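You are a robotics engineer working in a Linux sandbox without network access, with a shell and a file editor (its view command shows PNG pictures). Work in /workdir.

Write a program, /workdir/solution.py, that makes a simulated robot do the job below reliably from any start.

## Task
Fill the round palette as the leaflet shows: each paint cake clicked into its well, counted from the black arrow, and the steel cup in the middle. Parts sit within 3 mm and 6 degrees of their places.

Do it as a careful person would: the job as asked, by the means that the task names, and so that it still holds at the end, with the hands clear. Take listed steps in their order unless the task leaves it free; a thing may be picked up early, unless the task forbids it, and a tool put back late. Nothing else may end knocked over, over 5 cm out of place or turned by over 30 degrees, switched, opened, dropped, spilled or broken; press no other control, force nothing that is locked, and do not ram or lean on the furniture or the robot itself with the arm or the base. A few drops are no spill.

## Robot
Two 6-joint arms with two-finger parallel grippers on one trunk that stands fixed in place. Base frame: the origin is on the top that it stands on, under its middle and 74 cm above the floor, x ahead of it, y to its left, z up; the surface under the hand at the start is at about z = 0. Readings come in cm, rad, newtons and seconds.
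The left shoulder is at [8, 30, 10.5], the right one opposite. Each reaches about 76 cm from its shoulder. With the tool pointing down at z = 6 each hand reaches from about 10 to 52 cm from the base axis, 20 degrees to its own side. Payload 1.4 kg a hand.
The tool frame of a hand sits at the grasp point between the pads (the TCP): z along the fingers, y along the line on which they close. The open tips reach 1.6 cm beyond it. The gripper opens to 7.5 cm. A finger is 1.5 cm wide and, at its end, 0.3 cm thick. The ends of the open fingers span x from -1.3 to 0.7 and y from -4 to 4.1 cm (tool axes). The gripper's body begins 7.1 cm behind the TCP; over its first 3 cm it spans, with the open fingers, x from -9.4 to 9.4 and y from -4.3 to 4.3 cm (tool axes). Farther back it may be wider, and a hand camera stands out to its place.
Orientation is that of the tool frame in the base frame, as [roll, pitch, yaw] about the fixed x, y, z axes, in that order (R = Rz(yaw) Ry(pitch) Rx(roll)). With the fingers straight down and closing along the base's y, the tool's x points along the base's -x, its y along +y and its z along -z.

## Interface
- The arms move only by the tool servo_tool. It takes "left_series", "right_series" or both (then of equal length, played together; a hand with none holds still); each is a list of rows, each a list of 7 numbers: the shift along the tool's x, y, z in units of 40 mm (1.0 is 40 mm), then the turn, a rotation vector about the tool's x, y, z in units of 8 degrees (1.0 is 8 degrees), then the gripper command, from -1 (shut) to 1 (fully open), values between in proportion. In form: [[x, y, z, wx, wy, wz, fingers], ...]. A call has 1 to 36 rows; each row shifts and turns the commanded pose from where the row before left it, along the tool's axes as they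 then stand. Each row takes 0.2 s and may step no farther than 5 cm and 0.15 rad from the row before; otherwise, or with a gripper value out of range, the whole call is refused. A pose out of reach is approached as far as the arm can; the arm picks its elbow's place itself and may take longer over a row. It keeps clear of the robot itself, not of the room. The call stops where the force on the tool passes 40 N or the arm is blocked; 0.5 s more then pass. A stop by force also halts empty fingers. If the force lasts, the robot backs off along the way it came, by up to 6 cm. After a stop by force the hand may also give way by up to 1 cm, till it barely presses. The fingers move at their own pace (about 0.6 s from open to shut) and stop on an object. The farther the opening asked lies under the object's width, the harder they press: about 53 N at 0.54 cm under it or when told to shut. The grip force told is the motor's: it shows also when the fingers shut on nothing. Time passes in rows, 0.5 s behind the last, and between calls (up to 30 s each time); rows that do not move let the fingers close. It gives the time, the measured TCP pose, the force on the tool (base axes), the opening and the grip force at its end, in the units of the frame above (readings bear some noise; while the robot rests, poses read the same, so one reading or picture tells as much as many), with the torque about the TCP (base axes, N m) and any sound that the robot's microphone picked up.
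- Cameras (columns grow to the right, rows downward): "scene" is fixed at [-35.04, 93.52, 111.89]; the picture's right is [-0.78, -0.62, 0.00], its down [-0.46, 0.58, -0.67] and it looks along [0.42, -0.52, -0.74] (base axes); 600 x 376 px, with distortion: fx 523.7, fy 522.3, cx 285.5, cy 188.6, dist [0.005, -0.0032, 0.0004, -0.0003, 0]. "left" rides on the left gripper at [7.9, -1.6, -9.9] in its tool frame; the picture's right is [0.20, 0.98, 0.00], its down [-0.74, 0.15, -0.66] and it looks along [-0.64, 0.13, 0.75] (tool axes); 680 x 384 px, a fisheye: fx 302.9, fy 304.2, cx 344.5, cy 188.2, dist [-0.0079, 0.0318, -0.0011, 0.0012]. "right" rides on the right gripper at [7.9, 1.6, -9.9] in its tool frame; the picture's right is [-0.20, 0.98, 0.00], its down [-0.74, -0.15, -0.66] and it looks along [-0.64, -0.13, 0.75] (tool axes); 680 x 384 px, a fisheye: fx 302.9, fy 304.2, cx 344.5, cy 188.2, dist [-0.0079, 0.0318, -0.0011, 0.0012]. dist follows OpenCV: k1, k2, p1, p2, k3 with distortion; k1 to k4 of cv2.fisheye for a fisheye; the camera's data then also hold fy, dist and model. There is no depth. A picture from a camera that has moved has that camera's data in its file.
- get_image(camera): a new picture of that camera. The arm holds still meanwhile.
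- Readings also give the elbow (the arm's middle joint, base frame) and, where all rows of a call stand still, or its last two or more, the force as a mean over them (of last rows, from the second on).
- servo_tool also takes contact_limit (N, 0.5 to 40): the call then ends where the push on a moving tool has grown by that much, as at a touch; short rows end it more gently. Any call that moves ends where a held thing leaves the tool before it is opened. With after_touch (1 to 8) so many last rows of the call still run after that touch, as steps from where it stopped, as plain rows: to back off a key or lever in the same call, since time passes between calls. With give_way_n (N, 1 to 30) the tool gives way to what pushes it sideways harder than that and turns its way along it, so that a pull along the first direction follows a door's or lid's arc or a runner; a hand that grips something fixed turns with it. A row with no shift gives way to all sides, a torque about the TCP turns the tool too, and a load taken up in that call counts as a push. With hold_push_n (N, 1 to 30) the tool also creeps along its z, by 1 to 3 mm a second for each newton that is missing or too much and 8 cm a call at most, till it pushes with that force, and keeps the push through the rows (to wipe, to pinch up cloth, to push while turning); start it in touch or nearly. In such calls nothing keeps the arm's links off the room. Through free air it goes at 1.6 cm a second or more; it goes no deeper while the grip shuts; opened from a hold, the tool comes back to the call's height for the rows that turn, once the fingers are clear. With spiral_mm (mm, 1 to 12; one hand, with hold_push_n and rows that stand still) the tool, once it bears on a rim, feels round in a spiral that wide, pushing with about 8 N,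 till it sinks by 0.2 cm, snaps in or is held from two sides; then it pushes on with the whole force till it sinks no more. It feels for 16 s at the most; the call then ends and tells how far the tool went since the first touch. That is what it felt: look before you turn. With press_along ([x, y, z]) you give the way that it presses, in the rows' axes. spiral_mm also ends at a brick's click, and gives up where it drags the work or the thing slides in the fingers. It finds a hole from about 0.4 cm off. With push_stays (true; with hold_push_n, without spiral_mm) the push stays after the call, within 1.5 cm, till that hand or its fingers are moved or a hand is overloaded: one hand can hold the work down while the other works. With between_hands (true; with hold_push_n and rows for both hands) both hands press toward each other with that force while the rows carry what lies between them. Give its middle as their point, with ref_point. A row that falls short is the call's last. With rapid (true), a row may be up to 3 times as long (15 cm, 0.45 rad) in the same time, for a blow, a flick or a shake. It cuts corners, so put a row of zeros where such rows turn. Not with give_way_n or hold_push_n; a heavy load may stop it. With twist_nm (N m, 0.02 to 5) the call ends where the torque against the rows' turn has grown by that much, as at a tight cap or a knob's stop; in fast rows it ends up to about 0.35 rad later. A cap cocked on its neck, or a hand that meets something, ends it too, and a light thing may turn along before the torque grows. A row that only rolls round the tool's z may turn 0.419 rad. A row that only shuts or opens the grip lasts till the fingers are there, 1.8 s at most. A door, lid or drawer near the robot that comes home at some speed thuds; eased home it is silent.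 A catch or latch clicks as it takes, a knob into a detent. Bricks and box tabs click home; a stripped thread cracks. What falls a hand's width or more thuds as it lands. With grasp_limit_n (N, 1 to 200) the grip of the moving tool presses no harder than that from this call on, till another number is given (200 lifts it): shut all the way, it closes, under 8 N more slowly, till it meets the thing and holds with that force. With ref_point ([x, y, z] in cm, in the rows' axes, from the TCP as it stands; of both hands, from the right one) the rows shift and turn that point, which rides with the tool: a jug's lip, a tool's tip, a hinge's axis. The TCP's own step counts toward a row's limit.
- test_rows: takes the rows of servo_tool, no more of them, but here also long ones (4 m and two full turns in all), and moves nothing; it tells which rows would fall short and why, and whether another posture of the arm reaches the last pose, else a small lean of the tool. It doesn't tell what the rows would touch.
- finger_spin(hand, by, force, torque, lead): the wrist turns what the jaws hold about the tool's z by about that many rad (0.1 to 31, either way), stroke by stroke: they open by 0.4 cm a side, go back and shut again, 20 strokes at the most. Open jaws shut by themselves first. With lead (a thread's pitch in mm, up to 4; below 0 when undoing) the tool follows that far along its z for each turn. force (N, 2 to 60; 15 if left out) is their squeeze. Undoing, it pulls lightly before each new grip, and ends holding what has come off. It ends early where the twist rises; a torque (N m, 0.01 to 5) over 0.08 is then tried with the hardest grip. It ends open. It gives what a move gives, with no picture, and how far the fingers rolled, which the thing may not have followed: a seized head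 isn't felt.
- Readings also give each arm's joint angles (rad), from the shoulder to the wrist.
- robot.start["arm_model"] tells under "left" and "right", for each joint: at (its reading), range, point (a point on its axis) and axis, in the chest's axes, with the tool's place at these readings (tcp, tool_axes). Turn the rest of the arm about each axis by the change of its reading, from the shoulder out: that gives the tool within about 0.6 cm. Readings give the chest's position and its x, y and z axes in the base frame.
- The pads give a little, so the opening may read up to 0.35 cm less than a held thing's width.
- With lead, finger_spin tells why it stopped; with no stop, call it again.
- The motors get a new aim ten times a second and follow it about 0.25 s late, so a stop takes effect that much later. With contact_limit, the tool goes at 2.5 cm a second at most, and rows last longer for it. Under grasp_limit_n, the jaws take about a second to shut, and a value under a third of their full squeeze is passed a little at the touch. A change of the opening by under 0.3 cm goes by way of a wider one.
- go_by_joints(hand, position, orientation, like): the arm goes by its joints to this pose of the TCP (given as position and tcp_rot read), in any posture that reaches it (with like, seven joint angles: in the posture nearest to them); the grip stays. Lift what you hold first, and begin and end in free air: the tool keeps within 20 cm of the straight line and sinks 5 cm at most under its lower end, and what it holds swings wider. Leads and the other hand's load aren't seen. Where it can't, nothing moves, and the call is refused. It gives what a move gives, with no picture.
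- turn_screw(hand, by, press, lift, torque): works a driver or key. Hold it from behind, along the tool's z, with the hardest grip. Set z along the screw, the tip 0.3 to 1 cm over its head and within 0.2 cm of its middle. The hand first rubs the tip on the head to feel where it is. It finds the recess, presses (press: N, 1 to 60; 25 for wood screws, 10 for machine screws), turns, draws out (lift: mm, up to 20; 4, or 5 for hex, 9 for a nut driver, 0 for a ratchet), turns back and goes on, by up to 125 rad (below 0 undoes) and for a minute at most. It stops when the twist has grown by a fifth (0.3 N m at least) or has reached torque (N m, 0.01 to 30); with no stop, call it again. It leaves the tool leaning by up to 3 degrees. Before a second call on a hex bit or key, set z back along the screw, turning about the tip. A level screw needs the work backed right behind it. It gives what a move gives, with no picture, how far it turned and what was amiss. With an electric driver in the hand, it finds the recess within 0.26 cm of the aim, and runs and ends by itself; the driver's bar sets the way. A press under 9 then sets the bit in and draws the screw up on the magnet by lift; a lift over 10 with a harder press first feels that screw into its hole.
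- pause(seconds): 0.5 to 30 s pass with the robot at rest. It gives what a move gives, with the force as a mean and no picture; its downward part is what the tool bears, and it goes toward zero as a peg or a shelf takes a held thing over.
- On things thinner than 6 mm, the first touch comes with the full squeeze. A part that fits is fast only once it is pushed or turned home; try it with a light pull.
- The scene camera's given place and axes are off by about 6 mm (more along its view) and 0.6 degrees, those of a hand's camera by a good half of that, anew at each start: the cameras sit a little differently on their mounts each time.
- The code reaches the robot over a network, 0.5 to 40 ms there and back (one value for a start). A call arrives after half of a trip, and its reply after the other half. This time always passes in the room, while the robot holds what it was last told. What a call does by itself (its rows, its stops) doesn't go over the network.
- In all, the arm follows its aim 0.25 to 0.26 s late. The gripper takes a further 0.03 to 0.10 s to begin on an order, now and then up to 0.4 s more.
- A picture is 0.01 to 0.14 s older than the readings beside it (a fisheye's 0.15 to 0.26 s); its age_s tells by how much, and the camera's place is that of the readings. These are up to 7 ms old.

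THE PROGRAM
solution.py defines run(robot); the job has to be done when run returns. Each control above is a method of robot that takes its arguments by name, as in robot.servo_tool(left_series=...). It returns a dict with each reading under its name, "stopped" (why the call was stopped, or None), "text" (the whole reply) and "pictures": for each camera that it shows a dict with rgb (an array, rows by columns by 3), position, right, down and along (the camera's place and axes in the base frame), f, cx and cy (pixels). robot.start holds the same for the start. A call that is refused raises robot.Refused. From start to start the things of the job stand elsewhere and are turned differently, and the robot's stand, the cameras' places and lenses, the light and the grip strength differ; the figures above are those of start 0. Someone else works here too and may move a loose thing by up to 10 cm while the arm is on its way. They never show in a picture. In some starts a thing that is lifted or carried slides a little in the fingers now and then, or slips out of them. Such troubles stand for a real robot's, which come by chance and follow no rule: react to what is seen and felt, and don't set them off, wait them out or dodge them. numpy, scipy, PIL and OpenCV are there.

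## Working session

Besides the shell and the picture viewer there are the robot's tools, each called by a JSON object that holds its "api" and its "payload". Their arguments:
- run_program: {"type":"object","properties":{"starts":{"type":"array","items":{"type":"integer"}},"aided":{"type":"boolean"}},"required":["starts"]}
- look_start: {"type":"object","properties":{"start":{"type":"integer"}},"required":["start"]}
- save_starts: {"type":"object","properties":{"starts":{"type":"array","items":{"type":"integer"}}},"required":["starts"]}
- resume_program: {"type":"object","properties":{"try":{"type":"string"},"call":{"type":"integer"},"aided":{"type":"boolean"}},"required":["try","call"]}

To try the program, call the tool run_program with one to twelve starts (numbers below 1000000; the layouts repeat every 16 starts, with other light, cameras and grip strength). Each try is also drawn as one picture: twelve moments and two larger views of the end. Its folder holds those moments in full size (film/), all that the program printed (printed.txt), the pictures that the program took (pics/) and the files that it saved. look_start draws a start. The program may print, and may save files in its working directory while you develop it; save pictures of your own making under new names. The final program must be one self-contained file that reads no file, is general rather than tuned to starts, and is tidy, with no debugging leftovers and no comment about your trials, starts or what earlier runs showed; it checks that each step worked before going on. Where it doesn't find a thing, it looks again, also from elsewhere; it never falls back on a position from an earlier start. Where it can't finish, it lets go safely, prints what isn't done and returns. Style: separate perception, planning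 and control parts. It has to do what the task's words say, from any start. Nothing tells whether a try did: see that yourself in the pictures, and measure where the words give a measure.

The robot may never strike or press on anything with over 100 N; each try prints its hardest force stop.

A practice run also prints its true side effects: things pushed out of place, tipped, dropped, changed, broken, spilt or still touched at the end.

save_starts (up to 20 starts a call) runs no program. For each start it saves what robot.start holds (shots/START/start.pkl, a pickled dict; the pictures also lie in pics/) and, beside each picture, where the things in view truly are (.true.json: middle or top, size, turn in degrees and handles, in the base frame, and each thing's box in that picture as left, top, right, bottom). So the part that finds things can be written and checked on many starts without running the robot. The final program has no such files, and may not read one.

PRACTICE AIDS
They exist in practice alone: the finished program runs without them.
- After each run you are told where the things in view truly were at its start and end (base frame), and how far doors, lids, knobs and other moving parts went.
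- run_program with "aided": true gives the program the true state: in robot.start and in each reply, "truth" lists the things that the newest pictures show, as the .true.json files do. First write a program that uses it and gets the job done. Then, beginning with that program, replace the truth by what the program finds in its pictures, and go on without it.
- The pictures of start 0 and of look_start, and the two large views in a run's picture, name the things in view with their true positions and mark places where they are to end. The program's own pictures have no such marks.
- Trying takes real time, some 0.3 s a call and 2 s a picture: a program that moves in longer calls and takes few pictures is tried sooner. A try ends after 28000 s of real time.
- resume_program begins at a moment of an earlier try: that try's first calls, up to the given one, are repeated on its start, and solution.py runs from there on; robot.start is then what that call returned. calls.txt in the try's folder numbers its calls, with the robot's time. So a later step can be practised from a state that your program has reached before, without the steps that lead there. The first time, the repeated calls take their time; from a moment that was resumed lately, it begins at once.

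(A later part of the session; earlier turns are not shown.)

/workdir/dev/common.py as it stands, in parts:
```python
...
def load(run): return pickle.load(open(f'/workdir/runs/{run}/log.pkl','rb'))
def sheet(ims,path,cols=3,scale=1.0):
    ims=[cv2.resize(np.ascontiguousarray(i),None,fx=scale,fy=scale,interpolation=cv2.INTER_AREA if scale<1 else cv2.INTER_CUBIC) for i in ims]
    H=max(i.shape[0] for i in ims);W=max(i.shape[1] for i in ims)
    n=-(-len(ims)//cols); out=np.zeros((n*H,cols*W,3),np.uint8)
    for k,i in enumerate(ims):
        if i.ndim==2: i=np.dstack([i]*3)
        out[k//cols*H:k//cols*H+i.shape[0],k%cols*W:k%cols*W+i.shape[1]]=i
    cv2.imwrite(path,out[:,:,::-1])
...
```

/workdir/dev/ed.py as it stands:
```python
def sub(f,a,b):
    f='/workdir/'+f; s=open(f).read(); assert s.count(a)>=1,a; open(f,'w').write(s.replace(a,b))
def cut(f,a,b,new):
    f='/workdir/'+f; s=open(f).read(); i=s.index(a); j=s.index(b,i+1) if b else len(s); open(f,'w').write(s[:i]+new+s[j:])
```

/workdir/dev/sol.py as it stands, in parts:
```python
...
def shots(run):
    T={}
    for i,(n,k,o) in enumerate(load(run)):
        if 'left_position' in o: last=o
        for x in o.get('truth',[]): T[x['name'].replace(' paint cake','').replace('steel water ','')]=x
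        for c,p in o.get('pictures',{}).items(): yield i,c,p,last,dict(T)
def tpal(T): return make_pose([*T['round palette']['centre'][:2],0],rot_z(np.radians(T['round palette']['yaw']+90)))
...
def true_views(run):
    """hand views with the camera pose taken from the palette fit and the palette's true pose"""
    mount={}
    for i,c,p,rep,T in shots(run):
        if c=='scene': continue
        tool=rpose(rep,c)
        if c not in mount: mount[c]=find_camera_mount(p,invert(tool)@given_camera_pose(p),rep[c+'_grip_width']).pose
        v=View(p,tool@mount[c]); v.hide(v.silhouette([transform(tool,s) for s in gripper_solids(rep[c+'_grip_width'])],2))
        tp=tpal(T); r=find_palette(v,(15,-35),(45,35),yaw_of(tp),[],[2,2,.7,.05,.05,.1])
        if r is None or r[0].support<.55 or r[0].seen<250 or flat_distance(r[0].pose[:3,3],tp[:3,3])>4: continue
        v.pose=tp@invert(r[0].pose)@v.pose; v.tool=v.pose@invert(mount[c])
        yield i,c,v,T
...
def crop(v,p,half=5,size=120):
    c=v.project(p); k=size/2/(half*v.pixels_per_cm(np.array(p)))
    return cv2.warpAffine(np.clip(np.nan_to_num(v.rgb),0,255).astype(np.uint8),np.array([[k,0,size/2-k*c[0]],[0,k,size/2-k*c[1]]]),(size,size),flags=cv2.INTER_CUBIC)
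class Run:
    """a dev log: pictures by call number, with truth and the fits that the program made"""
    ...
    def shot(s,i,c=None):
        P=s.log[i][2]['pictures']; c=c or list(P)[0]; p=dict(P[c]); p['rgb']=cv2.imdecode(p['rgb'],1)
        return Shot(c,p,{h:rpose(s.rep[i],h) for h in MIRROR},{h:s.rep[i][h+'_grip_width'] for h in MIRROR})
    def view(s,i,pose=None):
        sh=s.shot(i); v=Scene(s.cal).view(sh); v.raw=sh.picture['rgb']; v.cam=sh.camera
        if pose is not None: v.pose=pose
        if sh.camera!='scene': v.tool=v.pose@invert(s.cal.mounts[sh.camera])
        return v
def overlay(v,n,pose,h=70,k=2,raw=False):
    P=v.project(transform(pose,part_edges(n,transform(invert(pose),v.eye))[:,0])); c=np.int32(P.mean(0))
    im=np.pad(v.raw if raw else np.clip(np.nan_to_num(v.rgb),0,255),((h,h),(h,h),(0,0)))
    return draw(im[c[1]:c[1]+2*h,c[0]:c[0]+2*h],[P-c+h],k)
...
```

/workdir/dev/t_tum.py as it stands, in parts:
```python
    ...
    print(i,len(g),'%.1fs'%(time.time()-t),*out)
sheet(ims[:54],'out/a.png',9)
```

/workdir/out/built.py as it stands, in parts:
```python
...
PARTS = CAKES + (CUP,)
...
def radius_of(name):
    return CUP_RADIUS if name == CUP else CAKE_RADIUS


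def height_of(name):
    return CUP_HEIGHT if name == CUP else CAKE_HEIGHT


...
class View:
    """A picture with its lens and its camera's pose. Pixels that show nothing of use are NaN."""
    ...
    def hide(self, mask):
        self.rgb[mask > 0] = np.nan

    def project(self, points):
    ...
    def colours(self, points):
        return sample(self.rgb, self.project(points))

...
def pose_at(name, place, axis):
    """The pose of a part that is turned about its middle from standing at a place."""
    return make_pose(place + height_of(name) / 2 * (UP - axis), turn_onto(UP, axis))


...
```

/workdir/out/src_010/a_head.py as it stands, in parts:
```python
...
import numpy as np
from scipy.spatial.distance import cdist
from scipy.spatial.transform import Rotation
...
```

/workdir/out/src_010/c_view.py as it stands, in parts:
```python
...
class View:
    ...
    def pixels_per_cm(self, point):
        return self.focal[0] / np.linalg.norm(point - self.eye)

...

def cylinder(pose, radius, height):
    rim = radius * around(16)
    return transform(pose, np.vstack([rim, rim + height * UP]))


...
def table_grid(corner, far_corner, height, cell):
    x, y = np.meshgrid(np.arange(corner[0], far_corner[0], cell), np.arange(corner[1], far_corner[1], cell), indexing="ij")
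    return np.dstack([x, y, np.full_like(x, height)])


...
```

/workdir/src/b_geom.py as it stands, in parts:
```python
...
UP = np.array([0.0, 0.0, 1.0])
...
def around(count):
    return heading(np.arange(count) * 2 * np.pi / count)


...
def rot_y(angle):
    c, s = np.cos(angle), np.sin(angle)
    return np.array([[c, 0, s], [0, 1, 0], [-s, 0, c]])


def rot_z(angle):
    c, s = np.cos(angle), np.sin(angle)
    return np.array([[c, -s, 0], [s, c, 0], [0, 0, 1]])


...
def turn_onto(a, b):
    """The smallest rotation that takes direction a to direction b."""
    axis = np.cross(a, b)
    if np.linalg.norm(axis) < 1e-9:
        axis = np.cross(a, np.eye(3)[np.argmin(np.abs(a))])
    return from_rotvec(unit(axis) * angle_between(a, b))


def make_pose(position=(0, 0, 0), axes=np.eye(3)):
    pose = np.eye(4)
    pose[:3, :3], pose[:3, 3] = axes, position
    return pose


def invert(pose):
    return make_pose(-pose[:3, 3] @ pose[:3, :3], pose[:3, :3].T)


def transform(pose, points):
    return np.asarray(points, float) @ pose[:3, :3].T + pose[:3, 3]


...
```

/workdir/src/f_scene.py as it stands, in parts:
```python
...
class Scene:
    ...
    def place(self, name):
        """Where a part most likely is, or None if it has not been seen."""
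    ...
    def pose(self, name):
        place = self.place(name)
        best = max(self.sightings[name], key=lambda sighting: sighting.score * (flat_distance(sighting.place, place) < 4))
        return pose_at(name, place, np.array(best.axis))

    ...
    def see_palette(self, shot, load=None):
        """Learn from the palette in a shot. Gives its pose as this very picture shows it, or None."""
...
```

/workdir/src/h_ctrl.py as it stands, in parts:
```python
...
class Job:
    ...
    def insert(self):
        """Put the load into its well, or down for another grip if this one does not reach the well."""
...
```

{"api": "run_program", "payload": {"starts": [2,4,8,12,15], "aided": true}}

```text
start 2: the program ran to its end; ended at 1174 s after 598 calls; force stops 0; side effects: none; picture: runs/012_start2/film.png
truly, at the start (base frame, cm): round palette middle [31.2, -6.6, 1.0], turned -88.0 degrees; steel water cup middle [38.4, -23.3, 2.4], turned 134.0 degrees; yellow paint cake middle [47.4, -34.2, 0.9], turned -124.0 degrees; orange paint cake middle [33.2, 17.1, 1.5], turned -97.0 degrees; red paint cake middle [21.7, -44.4, 0.9], turned -27.0 degrees; pink paint cake middle [12.3, 6.0, 0.9], turned -132.0 degrees; purple paint cake middle [49.6, 27.2, 0.9], turned 138.0 degrees; blue paint cake middle [46.0, -1.8, 0.9], turned 5.0 degrees; teal paint cake middle [39.4, 10.8, 1.5], turned 141.0 degrees; green paint cake middle [35.2, -42.5, 0.9], turned -57.0 degrees; brown paint cake middle [13.6, 11.8, 0.9], turned 68.0 degrees; black paint cake middle [15.5, -14.7, 0.9], turned -37.0 degrees; white paint cake middle [22.1, 18.6, 1.5], turned -108.0 degrees; second cake board middle [31.5, -28.0, 0.5], turned -90.0 degrees; first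 cake board middle [30.7, 16.0, 0.5], turned -92.0 degrees; colour wheel leaflet middle [59.7, -4.7, 13.3], turned -87.0 degrees
truly, at the end (base frame, cm): round palette middle [31.2, -6.6, 1.0], turned -88.0 degrees; steel water cup middle [-3.2, -10.9, 1.8], turned 147.0 degrees; yellow paint cake middle [47.4, -34.2, 0.9], turned -124.0 degrees; orange paint cake middle [33.2, 17.1, 1.5], turned -97.0 degrees; red paint cake middle [14.3, -8.4, 0.9], turned -132.0 degrees; pink paint cake middle [12.3, 6.0, 0.9], turned -132.0 degrees; purple paint cake middle [49.6, 27.2, 0.9], turned 138.0 degrees; blue paint cake middle [46.0, -1.8, 0.9], turned 5.0 degrees; teal paint cake middle [39.4, 10.8, 1.5], turned 141.0 degrees; green paint cake middle [35.2, -42.5, 0.9], turned -57.0 degrees; brown paint cake middle [13.6, 11.8, 0.9], turned 68.0 degrees; black paint cake middle [17.0, -15.1, 0.9], turned -41.0 degrees; white paint cake middle [26.2, 5.8, 1.3], turned 169.0 degrees; second cake board middle [31.5, -28.0, 0.5], turned -90.0 degrees; first cake board middle [30.7, 16.0, 0.5], turned -92.0 degrees
solution.py:804: RuntimeWarning: Mean of empty slice.
  upper, lower = (np.nan_to_num(likeness(view.colours(transform(pose, points)), name)).mean() for points in
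  ret = ret.dtype.type(ret / rcount)

start 4: the program ran to its end; ended at 530 s after 486 calls; force stops 0; side effects: none; picture: runs/012_start4/film.png
truly, at the start (base frame, cm): round palette middle [30.9, -8.0, 1.0], turned -90.0 degrees; steel water cup middle [39.7, -30.1, 2.4], turned 77.0 degrees; yellow paint cake middle [35.1, -39.9, 0.9], turned -98.0 degrees; orange paint cake middle [4.6, 11.7, 0.9], turned 115.0 degrees; red paint cake middle [15.3, -23.0, 0.9], turned -110.0 degrees; pink paint cake middle [33.6, 11.3, 1.5], turned 42.0 degrees; purple paint cake middle [15.1, 22.5, 0.9], turned 116.0 degrees; blue paint cake middle [45.5, -12.7, 0.9], turned 34.0 degrees; teal paint cake middle [41.0, 30.6, 0.9], turned -34.0 degrees; green paint cake middle [17.0, -16.2, 0.9], turned -33.0 degrees; brown paint cake middle [46.6, 12.2, 0.9], turned -47.0 degrees; black paint cake middle [24.3, -43.8, 0.9], turned -180.0 degrees; white paint cake middle [38.5, 13.5, 1.5], turned 113.0 degrees; second cake board middle [31.5, -28.0, 0.5], turned -90.0 degrees; first cake board middle [31.5, 16.0, 0.5], turned -90.0 degrees; colour wheel leaflet middle [60.1, -4.5, 13.3], turned -89.0 degrees
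truly, at the end (base frame, cm): round palette middle [30.9, -8.0, 1.0], turned -90.0 degrees; steel water cup middle [41.6, -14.3, 2.3], turned 155.0 degrees; yellow paint cake middle [35.1, -39.9, 0.9], turned -98.0 degrees; orange paint cake middle [4.6, 11.7, 0.9], turned 115.0 degrees; red paint cake middle [15.3, -23.0, 0.9], turned -110.0 degrees; pink paint cake middle [33.6, 11.3, 1.5], turned 42.0 degrees; purple paint cake middle [15.1, 22.5, 0.9], turned 116.0 degrees; blue paint cake middle [42.7, -5.5, 1.3], turned 170.0 degrees; teal paint cake middle [41.0, 30.6, 0.9], turned -34.0 degrees; green paint cake middle [17.0, -16.2, 0.9], turned -33.0 degrees; brown paint cake middle [46.6, 12.2, 0.9], turned -47.0 degrees; black paint cake middle [24.3, -43.8, 0.9], turned -180.0 degrees; white paint cake middle [48.9, 4.6, 0.9], turned 121.0 degrees; second cake board middle [31.5, -28.0, 0.5], turned -90.0 degrees; first cake board middle [31.5, 16.0, 0.5], turned -90.0 degrees
solution.py:804: RuntimeWarning: Mean of empty slice.
  upper, lower = (np.nan_to_num(likeness(view.colours(transform(pose, points)), name)).mean() for points in
  ret = ret.dtype.type(ret / rcount)

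start 8: the program ran to its end; ended at 696 s after 325 calls; force stops 0; side effects: wheel cup is still touched; picture: runs/012_start8/film.png
truly, at the start (base frame, cm): round palette middle [28.8, 3.1, 1.0], turned 175.0 degrees; steel water cup middle [37.4, -14.2, 2.4], turned 12.0 degrees; yellow paint cake middle [44.4, -3.2, 0.9], turned -65.0 degrees; orange paint cake middle [27.5, 28.8, 1.5], turned -16.0 degrees; red paint cake middle [16.7, -12.3, 0.9], turned 27.0 degrees; pink paint cake middle [44.6, 11.8, 0.9], turned -104.0 degrees; purple paint cake middle [6.1, 12.2, 0.9], turned 10.0 degrees; blue paint cake middle [19.1, -31.0, 0.9], turned -178.0 degrees; teal paint cake middle [33.6, 42.7, 0.9], turned 72.0 degrees; green paint cake middle [39.2, -23.6, 1.5], turned 84.0 degrees; brown paint cake middle [34.0, 22.4, 1.5], turned 139.0 degrees; black paint cake middle [28.7, -31.4, 0.9], turned -73.0 degrees; white paint cake middle [16.0, 23.6, 0.9], turned -144.0 degrees; first cake board middle [31.5, 26.0, 0.5], turned -90.0 degrees; second cake board middle [31.5, -18.0, 0.5], turned -90.0 degrees; colour wheel leaflet middle [59.6, 6.9, 13.3], turned -89.0 degrees
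truly, at the end (base frame, cm): round palette middle [28.8, 3.1, 1.0], turned 175.0 degrees; steel water cup middle [12.2, -43.0, 11.3], turned 6.0 degrees; yellow paint cake middle [45.1, -3.0, 0.9], turned -69.0 degrees; orange paint cake middle [27.5, 28.8, 1.5], turned -16.0 degrees; red paint cake middle [16.7, -12.3, 0.9], turned 27.0 degrees; pink paint cake middle [17.6, -6.5, 0.9], turned 167.0 degrees; purple paint cake middle [6.1, 12.2, 0.9], turned 10.0 degrees; blue paint cake middle [19.1, -31.0, 0.9], turned -178.0 degrees; teal paint cake middle [33.6, 42.7, 0.9], turned 72.0 degrees; green paint cake middle [39.2, -23.6, 1.5], turned 84.0 degrees; brown paint cake middle [34.0, 22.4, 1.5], turned 139.0 degrees; black paint cake middle [28.7, -31.4, 0.9], turned -73.0 degrees; white paint cake middle [16.0, 23.6, 0.9], turned -144.0 degrees; first cake board middle [31.5, 26.0, 0.5], turned -90.0 degrees; second cake board middle [31.5, -18.0, 0.5], turned -90.0 degrees

start 12: the program ran to its end; ended at 549 s after 466 calls; force stops 0; side effects: none; picture: runs/012_start12/film.png
truly, at the start (base frame, cm): round palette middle [31.5, -6.0, 1.0], turned -90.0 degrees; steel water cup middle [32.9, -43.1, 1.8], turned 8.0 degrees; yellow paint cake middle [15.6, -24.7, 0.9], turned 29.0 degrees; orange paint cake middle [25.7, 29.2, 0.9], turned 72.0 degrees; pink paint cake middle [15.7, -12.4, 0.9], turned -38.0 degrees; purple paint cake middle [9.6, 16.2, 0.9], turned -6.0 degrees; blue paint cake middle [17.3, -4.3, 0.9], turned 143.0 degrees; teal paint cake middle [8.0, -2.1, 0.9], turned -71.0 degrees; green paint cake middle [41.7, -22.9, 1.5], turned -101.0 degrees; black paint cake middle [31.7, -30.0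, 1.5], turned -63.0 degrees; white paint cake middle [45.1, -5.8, 0.9], turned 95.0 degrees; second cake board middle [33.3, -26.7, 0.5], turned -93.0 degrees; first cake board middle [34.6, 15.4, 0.5], turned -96.0 degrees; colour wheel leaflet middle [59.5, -5.7, 13.3], turned -89.0 degrees; light switch rocker middle [73.6, 30.0, 40.3], turned to 7.0 degrees (shut -7.0, open 7.0)
truly, at the end (base frame, cm): round palette middle [31.5, -6.0, 1.0], turned -90.0 degrees; steel water cup middle [45.6, -12.6, 1.8], turned -144.0 degrees; yellow paint cake middle [15.6, -24.7, 0.9], turned 29.0 degrees; orange paint cake middle [25.7, 29.2, 0.9], turned 72.0 degrees; red paint cake middle [14.8, -39.4, 0.9], turned -61.0 degrees; pink paint cake middle [26.3, -7.2, 2.1], turned -30.0 degrees; purple paint cake middle [9.6, 16.2, 0.9], turned -6.0 degrees; blue paint cake middle [17.3, -4.3, 0.9], turned 143.0 degrees; teal paint cake middle [8.0, -2.1, 0.9], turned -71.0 degrees; green paint cake middle [41.7, -22.9, 1.5], turned -101.0 degrees; black paint cake middle [21.7, 7.3, 0.9], turned 55.0 degrees; white paint cake middle [45.1, -5.8, 0.9], turned 95.0 degrees; second cake board middle [33.3, -26.7, 0.5], turned -93.0 degrees; first cake board middle [34.6, 15.4, 0.5], turned -96.0 degrees
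truly, parts that move: light switch rocker turns from -7 (shut) to 7 (open) degrees: 7 at the start, 7 to 7 on the way, 7 at the end
solution.py:804: RuntimeWarning: Mean of empty slice.
  upper, lower = (np.nan_to_num(likeness(view.colours(transform(pose, points)), name)).mean() for points in
  ret = ret.dtype.type(ret / rcount)

start 15: the program ran to its end; ended at 553 s after 391 calls; force stops 0; side effects: none; picture: runs/012_start15/film.png
truly, at the start (base frame, cm): round palette middle [31.5, 14.0, 1.0], turned -90.0 degrees; steel water cup middle [50.4, -18.7, 1.8], turned -32.0 degrees; yellow paint cake middle [8.3, 3.3, 0.9], turned 55.0 degrees; orange paint cake middle [45.7, 45.8, 0.9], turned -145.0 degrees; red paint cake middle [8.3, 8.4, 0.9], turned 3.0 degrees; pink paint cake middle [46.1, 21.5, 0.9], turned -166.0 degrees; purple paint cake middle [14.1, 9.7, 0.9], turned 99.0 degrees; blue paint cake middle [8.0, -7.9, 0.9], turned -105.0 degrees; teal paint cake middle [44.9, 9.4, 0.9], turned 179.0 degrees; green paint cake middle [27.3, -13.3, 1.5], turned -13.0 degrees; brown paint cake middle [24.2, 35.1, 1.5], turned -128.0 degrees; black paint cake middle [45.3, -3.6, 0.9], turned 124.0 degrees; white paint cake middle [29.9, 35.5, 1.5], turned -143.0 degrees; first cake board middle [29.7, 34.9, 0.5], turned -87.0 degrees; colour wheel leaflet middle [59.7, 15.2, 13.3], turned -89.0 degrees; second cake board middle [31.5, -8.0, 0.5], turned -90.0 degrees
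truly, at the end (base frame, cm): round palette middle [31.5, 14.0, 1.0], turned -90.0 degrees; steel water cup middle [68.9, -13.2, 1.8], turned -139.0 degrees; yellow paint cake middle [8.3, 3.3, 0.9], turned 55.0 degrees; orange paint cake middle [45.7, 45.8, 0.9], turned -145.0 degrees; red paint cake middle [8.3, 8.4, 0.9], turned 3.0 degrees; pink paint cake middle [46.1, 21.5, 0.9], turned -166.0 degrees; purple paint cake middle [15.1, -6.8, 0.9], turned -74.0 degrees; blue paint cake middle [8.0, -7.9, 0.9], turned -105.0 degrees; teal paint cake middle [44.9, 9.4, 0.9], turned 179.0 degrees; green paint cake middle [27.3, -13.3, 1.5], turned -12.0 degrees; brown paint cake middle [24.2, 35.1, 1.5], turned -128.0 degrees; black paint cake middle [17.0, 1.3, 0.9], turned 144.0 degrees; white paint cake middle [29.9, 35.5, 1.5], turned -143.0 degrees; first cake board middle [29.7, 34.9, 0.5], turned -87.0 degrees; second cake board middle [31.4, -8.0, 0.5], turned -90.0 degrees
solution.py:804: RuntimeWarning: Mean of empty slice.
  upper, lower = (np.nan_to_num(likeness(view.colours(transform(pose, points)), name)).mean() for points in
  ret = ret.dtype.type(ret / rcount)
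```

```bash
cd /workdir; cat > dev/dsum.py <<'E'
import sys,re
for d in sys.argv[1:]:
    print('\n---',d,end='')
    for l in open(d+'/out.txt'):
        w=l.split(); i=w[0]
        if 'DROPPED' in l: print('\n',i,'DROP',w[2],re.search(r'\[.*?\]',l)[0],end=' ')
        elif 'LIES' in l or 'RESULT' in l: print(w[1],re.search(r"centre': (\[.*?\])",l)[1],re.search(r"tilt': (\d+)",l)[1],end=' ')
        elif '== pick' in l: print(f'|{i} P{w[-1]}',end=' ')
        elif '== set_down' in l: print('S',end='')
        elif '== survey' in l: print('SURVEY',end=' ')
        elif '  stand' in l: print('(none)' if 'None' in l else f'({w[4]},{w[6]})',end='')
        elif 'SETBACK' in l: print('!'+' '.join(w[3:])[6:26],end=' ')
E
python dev/dsum.py runs/012_* | cut -c1-520
```

```text
--- runs/012_start12SURVEY |28 P0 (0.15,0.00)
 39 DROP cup [ 31.54 -21.72   9.66] LIES [34.8, -22.0, 2.4] 0 RESULT [34.8, -22.0, 2.4] 0 |46 P0 (0.15,0.00)(0.15,0.00)
 60 DROP cup [ 33.52 -18.2   10.71] LIES [45.6, -12.6, 1.8] 180 |67 P180 (0.15,-0.00)(-2.36,0.00)(2.47,-0.06)!s not stay in its pl |76 P180 (-2.34,-0.23)(2.31,-0.27)(-2.34,-0.21)!s not stay in its pl |85 P180 (2.54,-0.43)(-2.54,-0.18)(2.42,-0.60)!s not stay in its pl |94 P180 (-2.33,-0.21)(2.54,-0.42)(-2.61,-0.31)!s not stay in its pl |103 P180 (2.26,-0.14)(-2.55,0.27)(2.29,-0.27)!s not stay in its pl |114 P180 (2.97,-0.21)(2.77,0.29)(-2.34,-0.21)!s not stay in its pl |123 P180 (2.44,0.08)(-2.34,-0.23)(2.19,-0.57)!
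 171 DROP pink [25.04 -9.4  10.16] LIES [26.3, -7.2, 2.1] 0 RESULT [26.3, -7.2, 2.1] 0 |178 P180 (2.31,-0.28)(-2.33,-0.21)(2.32,-0.05)!s not stay in its pl |187 P180 (-2.33,-0.22)(2.56,-0.41)(-2.33,-0.21)!s not stay in its pl |196 P180 (2.56,-0.41)(-2.48,0.27)(2.47,0.11)!s not stay in its pl |205 P180 (-2.34,-0.22)(2.32,-0.06)(-2.37,0.01)!s not stay in its pl |214 P180 (2.45,-0.04)(-2.34,-0.23)(2.33,-0.03)!s not stay in its pl |223 P180 (-2.34,-0.23)(2.30,-0.23)(-2.34,-0.22)!s not stay in its pl |232 P180 (2.56,-0.
 298 DROP black [ 30.88 -31.14  10.69] LIES [38.2, -31.7, 1.5] 180 |305 P180 (0.15,0.00)(2.52,-1.17)S(2.52,0.00)|325 P90 (0.15,0.00)(-0.78,0.00)(-1.18,-0.90)!s not stay in its pl |337 P90 (-0.49,-0.67)S(-0.49,1.18)RESULT [21.7, 7.3, 0.9] 0 |352 P180 (2.19,0.01)(-2.34,-0.01)(2.49,-0.14)!s not stay in its pl |362 P180 (-2.34,-0.21)(2.51,-0.32)(-2.48,0.38)!s not stay in its pl |371 P180 (2.43,0.12)(-2.46,-0.11)(-1.90,1.72)!s not stay in its pl |382 P180 (-1.71,-0.54)(2.38,-1.30)(-2.41,0.29)!s not stay in its pl |393 P
--- runs/012_start15SURVEY |28 P0 (0.30,-0.00)(0.30,0.00)
 42 DROP cup [ 49.83 -18.08  10.67] LIES [56.5, -21.4, 1.8] 0 RESULT [56.5, -21.4, 1.8] 0 |49 P0 (0.30,0.00)(0.45,0.00)
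 63 DROP cup [ 55.9  -20.8   10.84] LIES [58.6, -16.2, 1.8] 0 RESULT [58.6, -16.2, 1.8] 0 |70 P0 (0.15,0.00)!not under the hand |77 P0 (0.15,0.00)(0.30,0.00)
 92 DROP purple [20.85 15.58 10.18] LIES [25.6, 18.7, 2.7] 180 |99 P180 (0.45,0.61)(-2.37,0.01)S(-2.36,-1.18)|122 P90 (0.15,0.00)(-0.43,0.00)!not between the fing |135 P90 (0.15,0.00)(-0.81,-0.84)(-0.51,-0.88)!s not stay in its pl |145 P90 (-0.55,-0.89)S(-0.54,-0.98)|160 P90 (0.15,0.00)(1.05,1.55)(-0.82,1.43)!s not stay in its pl |172 P90 (-0.53,1.33)S(-0.52,-1.39)RESULT [15.1, -6.8, 0.9] 0 |187 P0 (0.45,-0.00)(0.45,0.00)
 206 DROP cup [ 55.7  -16.25  10.25] LIES [68.9, -13.2, 1.8] 180 |213 P180 (0.45,0.00)(3.00,0.04)(2.97,-0.16)!s not stay in its pl |222 P180 (none)!d can bring it to it |222 P180 (0.75,0.00)(-3.11,-0.41)!not under the hand |231 P180 (none)!d can bring it to it |231 P180 (0.75,0.00)(none)!d can bring it to it |234 P180 (0.75,0.00)(3.05,-0.37)!not under the hand |243 P180 (none)!d can bring it to it |243 P180 (0.75,0.00)(-3.10,-0.41)!not under the hand |252 P180 (-3.10,-0.62)!not under the hand |258 P180 (none)!d can
 273 DROP black [35.54  7.62  9.91] LIES [28.8, 1.8, 1.3] 90 |280 P90 (none)!d can bring it to it |280 P90 (0.15,-0.40)(-0.43,-0.49)(0.99,1.43)!s not stay in its pl |289 P90 (0.15,-0.40)(-0.46,-0.33)(1.11,1.42)S(1.08,0.00)RESULT [17.0, 1.3, 0.9] 0 |314 P180 (0.75,0.00)(-3.13,-0.20)!not under the hand |324 P180 (-3.12,-0.41)(none)!d can bring it to it |327 P180 (0.75,0.00)(3.07,-0.19)!not under the hand |336 P180 (3.07,-0.19)(none)!d can bring it to it |339 P180 (0.75,0.00)(3.07,-0.19)!not under the hand |348 P180 (
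--- runs/012_start2SURVEY |28 P0 (0.15,0.00)
 39 DROP cup [ 33.69 -13.07  11.36] LIES [36.9, -11.9, 3.6] 0 RESULT [36.9, -11.9, 3.6] 0 |46 P0 (0.15,0.00)!not where it was see |49 P0 (0.15,0.00)(0.15,0.00)!not under the hand |58 P0 (0.15,0.00)!not under the hand |64 P0 (0.15,0.00)!not under the hand |70 P0 (0.15,0.00)!not under the hand |76 P0 (0.15,0.00)!not under the hand |82 P0 (0.15,0.00)
 93 DROP cup [30.77 -6.37 10.  ] LIES [31.5, -6.4, 3.5] 16 |100 P16 (0.15,0.00)(-0.29,0.00)S(-0.29,0.40)RESULT [16.4, -1.1, 1.8] 0 |121 P0 (0.15,0.00)
 132 DROP red [ 20.65 -43.56  10.05] LIES [24.6, -54.1, 0.9] 180 |139 P180 (0.15,0.00)(2.56,-0.19)(-0.26,-0.21)!s not stay in its pl |148 P180 (2.45,-0.36)!not under the hand |154 P180 (2.38,-0.85)(-0.19,0.01)(2.45,-0.65)!s not stay in its pl |163 P180 (0.15,0.00)(2.39,-0.03)!not under the hand |172 P180 (2.50,-0.32)(-0.24,-0.01)S(-0.24,0.00)|190 P180 (0.15,0.00)(-2.34,-0.42)!not under the hand |200 P180 (-2.33,0.38)(-2.36,-0.39)!not under the hand |211 P180 (-2.33,-0.61)(-2.37,-0.42)!not under the hand |222 P180 (
 249 DROP cup [20.46 -2.52  9.76] LIES [17.3, -7.1, 2.3] 90 |256 P90 (0.15,0.00)(1.06,0.20)(none)!d can bring it to it |262 P90 (0.15,0.00)(-0.80,-1.26)(-0.80,-0.44)!not where it was see |274 P90 (0.15,0.00)(-0.85,-0.56)(1.47,-0.79)!s not stay in its pl |283 P90 (-0.81,-1.22)(-0.80,-0.39)(0.97,-0.52)!s not stay in its pl |294 P90 (-0.85,-1.22)(-0.80,-0.41)(-1.08,-0.47)!s not stay in its pl |305 P90 (-0.74,-1.26)(-1.45,-0.54)(0.86,-0.40)!s not stay in its pl |316 P90 (-0.76,-1.17)(-0.82,-0.41)!not where it was see |
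 372 DROP white [21.94 19.2   9.88] LIES [26.2, 5.8, 1.3] 90 |379 P90 (0.15,0.20)(-0.82,0.28)(-0.75,-0.93)!s not stay in its pl |390 P90 (-1.34,0.49)(-0.75,-0.91)(-1.33,0.50)!s not stay in its pl |402 P90 (-0.75,-0.90)(-0.59,-0.81)(-0.76,0.30)!s not stay in its pl |413 P90 (-0.75,-0.93)(0.60,0.26)(-0.80,-0.90)!s not stay in its pl |425 P90 (-0.52,-0.81)(-0.76,0.29)(-0.75,-0.91)!s not stay in its pl |436 P90 (-1.38,0.32)(-0.76,-0.90)(-1.34,0.50)!s not stay in its pl |448 P90 (-0.75,-0.91)(-1.35,0.45)(-0.75,-0.92)!s 
 590 DROP cup [ -2.27 -16.15  10.45] LIES [-3.2, -10.9, 1.8] 0 RESULT [-3.2, -10.9, 1.8] 0 
--- runs/012_start4SURVEY |28 P0 (0.15,0.00)
 39 DROP cup [ 40.7  -29.13  10.44] LIES [41.8, -14.4, 2.3] 90 |46 P90 (0.15,-0.00)(1.61,0.62)(none)!d can bring it to it |52 P90 (0.15,0.00)(1.52,0.68)(2.72,-0.92)!s not stay in its pl |61 P90 (0.95,-0.98)(-0.84,0.74)(-1.83,0.72)!s not stay in its pl |71 P90 (-1.82,-0.37)(-1.86,-0.41)!not under the hand |81 P90 (-1.85,-0.41)!not under the hand |87 P90 (-1.85,-0.41)(-1.86,-0.40)!not under the hand |96 P90 (-1.86,-0.41)!not under the hand |102 P90 (-1.85,-0.41)!not under the hand |108 P90 (-1.85,-0.40)(-1.85,-0.32)!
 230 DROP blue [41.07 -9.82 10.32] LIES [42.7, -5.5, 1.3] 90 |237 P90 (none)!d can bring it to it |237 P90 (0.15,-0.20)(1.53,0.83)(-0.60,0.36)!s not stay in its pl |246 P90 (-0.31,-0.11)(none)!d can bring it to it |249 P90 (0.15,-0.20)(none)!d can bring it to it |252 P90 (0.15,-0.20)(1.54,0.83)(-0.15,-0.18)!s not stay in its pl |261 P90 (none)!d can bring it to it |261 P90 (0.15,-0.20)(1.53,0.83)(-0.50,0.35)!s not stay in its pl |270 P90 (-0.28,-0.13)(1.50,0.84)(-0.11,-0.20)!s not stay in its pl |279 P90 (1.55,0.83
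 396 DROP white [37.88 14.72  9.51] LIES [48.9, 4.6, 0.9] 0 RESULT [48.9, 4.6, 0.9] 0 |403 P91 (-1.86,-0.39)(-1.85,-0.41)!not under the hand |413 P91 (-1.86,-0.40)!not under the hand |419 P91 (-1.86,-0.40)!not under the hand |425 P91 (-1.86,-0.40)(-1.86,-0.39)!not under the hand |434 P91 (-1.86,-0.39)!not under the hand |440 P91 (-1.86,-0.39)!not under the hand |446 P91 (-1.85,-0.39)!not under the hand |452 P91 (-1.86,-0.39)!not under the hand |458 P91 (-1.86,-0.39)!not under the hand |464 P91 (-1.86,-0.39)!not und
--- runs/012_start8SURVEY |28 P0 (0.15,0.00)
 40 DROP cup [ 37.99 -14.2   10.99] LIES [41.3, -1.2, 2.3] 90 |47 P90 (0.15,0.00)(2.53,-1.13)(-2.12,1.43)!s not stay in its pl |56 P90 (-0.78,-0.58)(1.99,-1.32)(none)!d can bring it to it |64 P90 (0.30,0.00)(-0.62,1.04)(-1.38,-0.79)!s not stay in its pl |76 P90 (2.39,0.17)(-0.79,1.20)(none)!d can bring it to it |83 P90 (0.30,0.00)(-0.58,1.07)(-1.33,-0.64)!s not stay in its pl |95 P90 (2.13,-1.25)(none)!d can bring it to it |99 P90 (0.30,0.00)(-0.80,1.15)(0.79,1.61)!s not stay in its pl |111 P90 (none)!d can bring i
 178 DROP cup [29.22  3.18 11.39] LIES [32.1, 0.1, 3.5] 14 |185 P14 (0.15,0.00)(0.42,0.01)S(0.42,0.20)RESULT [13.3, 10.2, 1.8] 0 |203 P0 (0.15,0.20)
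 214 DROP pink [39.95  9.35 10.07] LIES [42.0, 1.4, 0.9] 180 |221 P180 (0.30,0.00)(-2.42,0.18)!not under the hand |232 P180 (-2.39,0.22)!not under the hand |238 P180 (-2.38,-0.40)S(-2.37,1.17)|254 P90 (0.15,0.00)(-0.79,1.13)S(-0.79,1.18)RESULT [17.6, -6.5, 0.9] 0 |274 P0 (0.15,0.00)
 286 DROP cup [13.54 10.16  9.98] LIES [14.9, -3.9, 1.8] 180 |293 P180 (0.15,0.00)(-1.95,0.63)(-1.54,-0.14)!s not stay in its pl |304 P180 (-1.86,0.33)(-1.91,-0.23)(-1.56,0.28)!s not stay in its pl |316 P180 (-2.36,0.79)S(none)!is no free spot to s S(none)!is no free spot to s S(none)!is no free spot to s S(none)!is no free spot to s S(none)!is no free spot to s S(none)!is no free spot to s S(none)!is no free spot to s S(none)!is no free spot to s S(none)!is no free spot to s S(none)!is no free spot to s RESULT [14
```

```bash
cd /workdir && cat > dev/mk_tum.py <<'E'
from sol import *
# views of tumbled parts, with the camera pose by a calibration that is tied to the true palette
D=[]
for d in sys.argv[2:]:
    R=Run(d[5:]); sc=Scene(R.cal); last={}
    for i in range(0,29):
        for c in R.log[i][2].get('pictures',{}): sc.see_palette(R.shot(i,c))
    fix=tpal(R.T[28])@invert(sc.palette)
    for i in range(29,len(R.log)):
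        o=R.log[i][2]
        if not o.get('pictures') or 'scene' in o['pictures']: continue
        v=None
        for x in o['truth']:
            n=x['name'].replace(' paint cake','').replace('steel water ','')
            if n in PARTS and (x['tilt']>8 or x['centre'][2]>height_of(n)/2+1.5 and R.rep[i][list(o['pictures'])[0]+'_grip_width']>2*radius_of(n)+.5) and x['centre'][2]<5:
                if v is None: v=R.view(i); v.pose=fix@v.pose
                c=v.project(x['centre']); dist=np.linalg.norm(v.eye-x['centre'])
                if not(20<c[0]<660 and 10<c[1]<370) or dist>40 or np.isnan(v.colours(np.array([x['centre']]))).any(): continue
                key=(n,round(x['centre'][0]/2),round(x['centre'][1]/2),x['tilt']//20); L=last.setdefault(key,[])
                if any(np.linalg.norm(v.eye-e)<2.5 for e in L) or len(L)>=12: continue
                L.append(v.eye); D.append(dict(run=d[5:],i=i,name=n,centre=np.array(x['centre']),tilt=x['tilt'],key=(d[5:],)+key,pic=R.shot(i).picture,pose=v.pose,hid=np.packbits(np.isnan(v.rgb[...,0])),T=R.T[i]))
pickle.dump(D,open(f'out/{sys.argv[1]}.pkl','wb')); print(len(D),sum(d['name']=='cup' for d in D))
E
python dev/mk_tum.py tum0 runs/012_* runs/011_start18
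cat >> dev/sol.py <<'E'
def tum(pat='tum*'):
    return [d for f in sorted(glob.glob(f'/workdir/out/{pat}.pkl')) for d in pickle.load(open(f,'rb'))]
def tview(d):
    v=View(d['pic'],d['pose']); v.raw=d['pic']['rgb']; v.hide(np.unpackbits(d['hid']).reshape(384,680)); return v
E
cat > dev/t_a.py <<'E'
from sol import *
ims=[];cnt={}
for d in sorted(tum(),key=lambda d:d['key']):
    if d['name']!='cup': continue
    cnt[d['key']]=cnt.get(d['key'],0)+1
    if cnt[d['key']]<=8: ims.append(cv2.putText(crop(tview(d),d['centre'],5,140),f"{d['run'][9:]}:{d['i']} {d['tilt']}",(2,12),0,.4,(255,255,0)))
sheet(ims,'out/a.png',11)
E
python dev/t_a.py
```

```text
174 93
```

View /workdir/out/a.png

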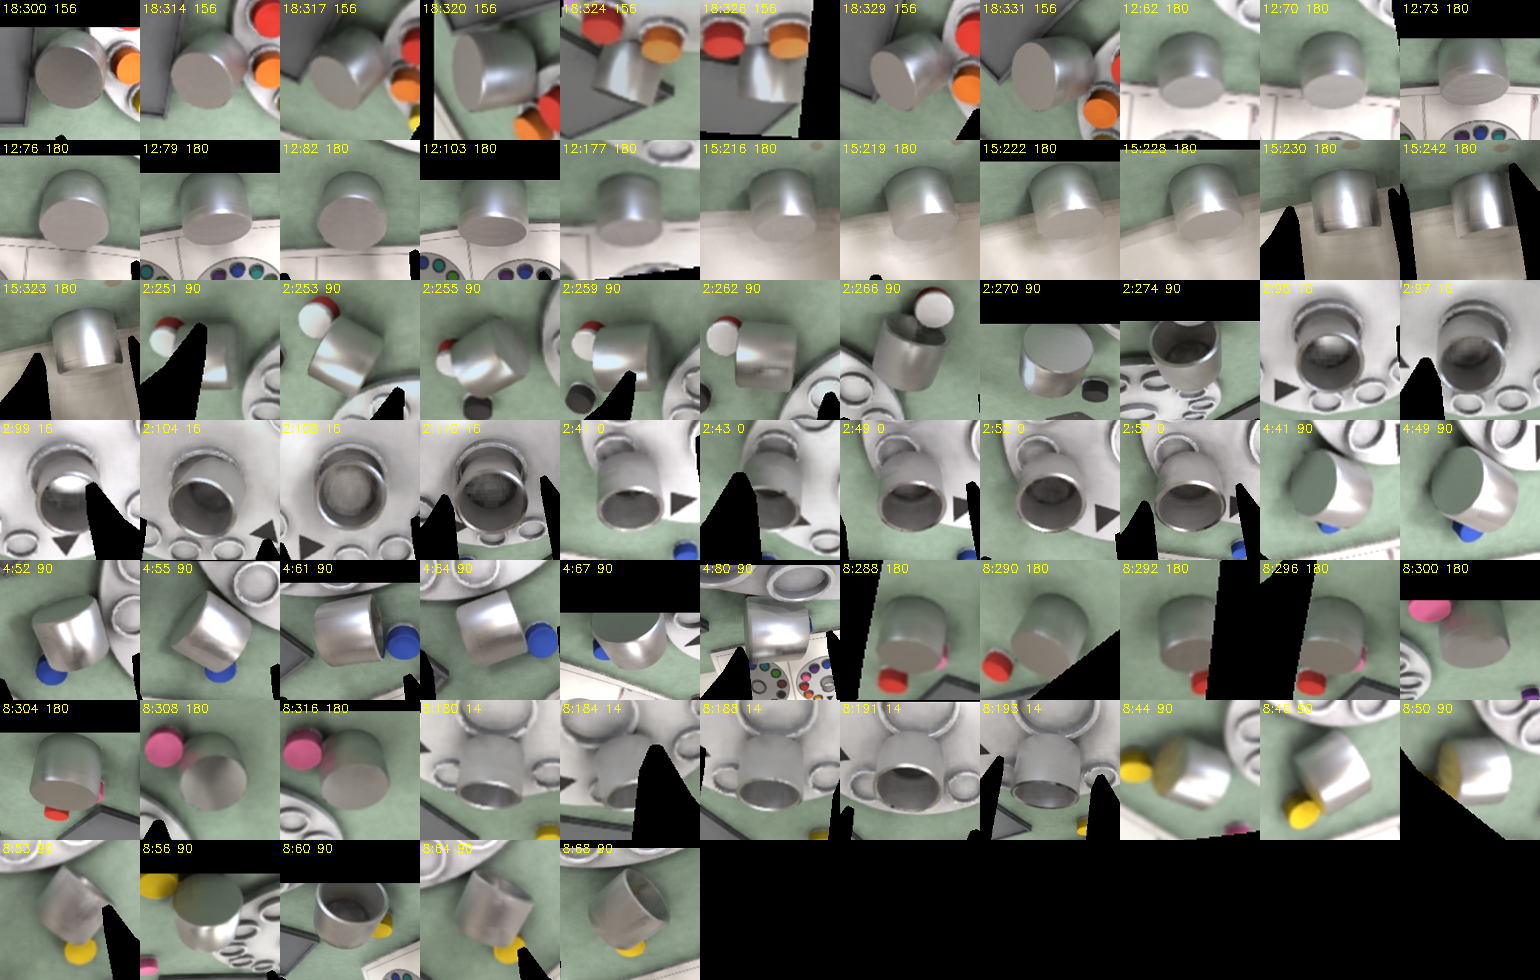

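```bash
cd /workdir && cat > src/d_partt.py <<'E'
# ======================================================================
# Perception: a part that has fallen and may lie any way up
# ======================================================================

MASK_REACH, MASK_SHIFT = 15, 11  # in tenths of the part's radius


def pose_at(name, place, axis):
    """The pose of a part that is turned about its middle from standing at a place."""
    return make_pose(place + height_of(name) / 2 * (UP - axis), turn_onto(UP, axis))


def place_of(name, pose):
    return pose[:3, 3] + height_of(name) / 2 * (pose[:3, 2] - UP)


def rest_height(name, tilt):
    """How far a tilted part's place lies above what it rests on."""
    return radius_of(name) * np.abs(np.sin(tilt)) + height_of(name) / 2 * (np.abs(np.cos(tilt)) - 1)


def half_sphere(rings):
    return np.array([rot_z(turn) @ rot_y(tilt) @ UP for tilt in np.linspace(0, np.pi / 2, rings + 1)
                     for turn in np.linspace(0, 2 * np.pi, 1 + round(4 * rings * np.sin(tilt)), endpoint=False)])


MASK_AXES, TRIED_AXES = half_sphere(10), half_sphere(6)


@functools.lru_cache
def outline_masks(radius, height):
    """For each of the mask axes, a map of the edges that a cylinder shows from above, with their directions."""
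    size, fine = 2 * MASK_REACH + 1, 4
    masks = []
    for axis in MASK_AXES:
        points = cylinder(make_pose(-height / 2 * axis, turn_onto(UP, axis)), 0.98 * radius, height, 32)
        pixels = np.int32((points[:, 1::-1] / (1 - points[:, 2:] / 22) * 10 / radius + size / 2) * fine)
        image = np.zeros((size * fine,) * 2, np.float32)
        cv2.fillConvexPoly(image, cv2.convexHull(pixels), 1)
        cv2.fillConvexPoly(image, pixels[32:], 2)
        edges = edge_field(cv2.resize(image, (size, size), interpolation=cv2.INTER_AREA)[..., None], 0.25)
        masks.append(edges.ravel() / np.linalg.norm(edges, axis=0).sum())
    return np.array(masks)


def edge_field(image, least):
    """Two maps that hold the edges' doubled directions, at a length of up to 1 for their strength."""
    down, across = np.gradient(image, axis=(0, 1))
    edges = np.nan_to_num(((down + 1j * across) ** 2).sum(2))
    return np.float32([edges.real, edges.imag] / (np.abs(edges) + least ** 2))


LEAST=0.04; SLACK=0.3; CHROMA=3
def outline_scores(view, name, places):
    """For each of some close places and each tried axis, how well the part's outline lies on edges."""
    middles, step, size = places + height_of(name) / 2 * UP, radius_of(name) / 10, MASK_REACH + MASK_SHIFT
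    facing = make_pose(middles.mean(0), turn_onto(UP, view.eye - middles.mean(0)))
    patch = np.log(view.colours(transform(facing, step * table_grid((-size, -size), (size + 1, size + 1), 0, 1.0))) + 30)
    patch += CHROMA * (patch - patch.mean(2, keepdims=True))
    windows = np.lib.stride_tricks.sliding_window_view(edge_field(patch, LEAST), (2, 2 * MASK_REACH + 1, 2 * MASK_REACH + 1))[0]
    scores = windows.reshape(len(windows) ** 2, -1) @ outline_masks(radius_of(name), height_of(name)).T
    slack = 2 * round(SLACK / step) + 1
    scores = maximum_filter(scores.reshape(len(windows), len(windows), -1), (slack, slack, 1))
    cells = np.clip(np.round(transform(invert(facing), middles)[:, :2] / step), -MASK_SHIFT, MASK_SHIFT).astype(int) + MASK_SHIFT
    return scores[..., np.abs(TRIED_AXES @ facing[:3, :3] @ MASK_AXES.T).argmax(1)][tuple(cells.T)]


def match_outline(views, name, place):
    """The best match of a part's outline near a place, in all views together: score, place and axis (either way round)."""
    places = place + 0.1 * radius_of(name) * np.mgrid[-7:8, -7:8, -5:6].reshape(3, -1).T
    scores = sum(outline_scores(view, name, places) for view in views) / len(views)
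    tilts = np.arccos(TRIED_AXES[:, 2])
    scores -= 0.02 * (np.abs(np.sin(2 * tilts)) > 0.1) + 0.2 * np.maximum(rest_height(name, tilts) - places[:, 2:] - 0.4, 0)
    at, along = np.unravel_index(scores.argmax(), scores.shape)
    return scores.max(), places[at], TRIED_AXES[along]


E
python - <<'E'
import sys; sys.path.insert(0,'dev')
from ed import *
sub('src/c_view.py','''def cylinder(pose, radius, height):
    rim = radius * around(16)''','''def cylinder(pose, radius, height, count=16):
    rim = radius * around(count)''')
sub('src/a_head.py','from scipy.spatial.distance','from scipy.ndimage import maximum_filter\nfrom scipy.spatial.distance')
E
cat > dev/t_tum.py <<'E'
from sol import *
import time
G={}
for d in tum(): G.setdefault(d['key'],[]).append(d)
ims=[]
for key,L in G.items():
    n=key[1]
    if (n=='cup')!=(sys.argv[1]=='cup'): continue
    V=[tview(d) for d in L[:4]]; p=L[0]['centre']-height_of(n)/2*UP; t=time.time()
    s,q,a=match_outline(V,n,p); t=time.time()-t
    one=[match_outline([v],n,p) for v in V]
    print(key[0][4:],n,L[0]['tilt'],len(V),'%.2f'%s,q-p,'tilt %d'%np.degrees(np.arccos(a[2])),'single',np.array([o[0] for o in one]),[int(np.degrees(np.arccos(min(1,abs(o[2]@a))))) for o in one],'%.2fs'%t)
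    ims+=[cv2.resize(overlay(v,n,pose_at(n,q,a),int(2*radius_of(n)*v.pixels_per_cm(p)),2),(125,125)) for v in V]+[np.zeros((125,125,3),np.uint8)]*(4-len(V))
sheet(ims,'out/a.png',12)
E
python dev/t_tum.py cake; python dev/t_tum.py cup
```

```text
start12 black 180 4 0.77 [ 0.   -0.26 -0.13] tilt 0 single [0.8  0.81 0.55 0.91] [0, 0, 0, 14] 0.08s
start12 black 90 4 0.68 [-0.13  0.13  0.13] tilt 90 single [0.76 0.55 0.56 0.86] [0, 0, 0, 0] 0.03s
start15 purple 180 4 0.65 [-0.65 -0.39  0.52] tilt 0 single [0.68 0.65 0.63 0.62] [0, 0, 0, 0] 0.03s
start15 purple 90 4 0.74 [-0.13  0.26  0.52] tilt 45 single [0.82 0.74 0.89 0.87] [45, 28, 14, 0] 0.03s
start15 black 90 4 0.56 [-0.26 -0.26  0.39] tilt 90 single [0.62 0.54 0.53 0.55] [7, 0, 0, 0] 0.03s
start2 red 180 4 0.75 [-0.65  0.    0.52] tilt 0 single [0.84 0.83 0.85 0.48] [0, 0, 0, 0] 0.03s
start2 red 180 4 0.59 [ 0.26 -0.13  0.26] tilt 0 single [0.88 0.63 0.15 0.83] [0, 0, 90, 0] 0.03s
start2 white 90 4 0.73 [-0.39  0.    0.26] tilt 90 single [0.7  0.71 0.73 0.78] [0, 0, 0, 7] 0.03s
start4 blue 90 4 0.83 [-0.39 -0.13  0.52] tilt 90 single [0.86 0.9  0.82 0.83] [56, 48, 7, 0] 0.03s
start8 pink 180 4 0.74 [-0.78  0.26  0.65] tilt 0 single [0.42 0.84 0.82 0.86] [0, 0, 0, 0] 0.03s
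start8 pink 90 3 0.84 [-0.26  0.13  0.26] tilt 90 single [0.79 0.89 0.87] [0, 0, 17] 0.02s
start12 cup 180 4 0.49 [-0.46  0.23  0.  ] tilt 0 single [0.58 0.55 0.38 0.5 ] [0, 0, 59, 14] 0.08s
start15 cup 180 4 0.41 [-1.38  0.46  0.69] tilt 45 single [0.43 0.42 0.44 0.47] [87, 80, 77, 0] 0.03s
start2 cup 0 4 0.52 [-0.69 -0.46  1.15] tilt 0 single [0.6  0.49 0.57 0.6 ] [0, 45, 0, 29] 0.03s
start2 cup 16 4 0.58 [-0.46 -0.46  0.46] tilt 0 single [0.73 0.64 0.56 0.58] [45, 0, 0, 0] 0.03s
start2 cup 90 4 0.45 [-0.23  0.23  1.15] tilt 90 single [0.4  0.51 0.52 0.46] [16, 85, 0, 7] 0.03s
start4 cup 90 4 0.56 [ 0.   -0.23  0.46] tilt 90 single [0.59 0.57 0.57 0.59] [7, 14, 0, 0] 0.03s
start8 cup 90 4 0.60 [0.   0.23 0.  ] tilt 90 single [0.69 0.58 0.62 0.51] [0, 0, 7, 0] 0.03s
start8 cup 14 4 0.43 [-0.69  0.46  1.15] tilt 14 single [0.47 0.37 0.46 0.54] [0, 87, 0, 0] 0.03s
start8 cup 180 4 0.50 [0.23 0.   0.69] tilt 0 single [0.52 0.62 0.42 0.45] [0, 0, 0, 0] 0.03s
start18 cup 156 4 0.57 [-0.92  0.    0.92] tilt 29 single [0.55 0.57 0.56 0.59] [0, 0, 0, 0] 0.02s
```

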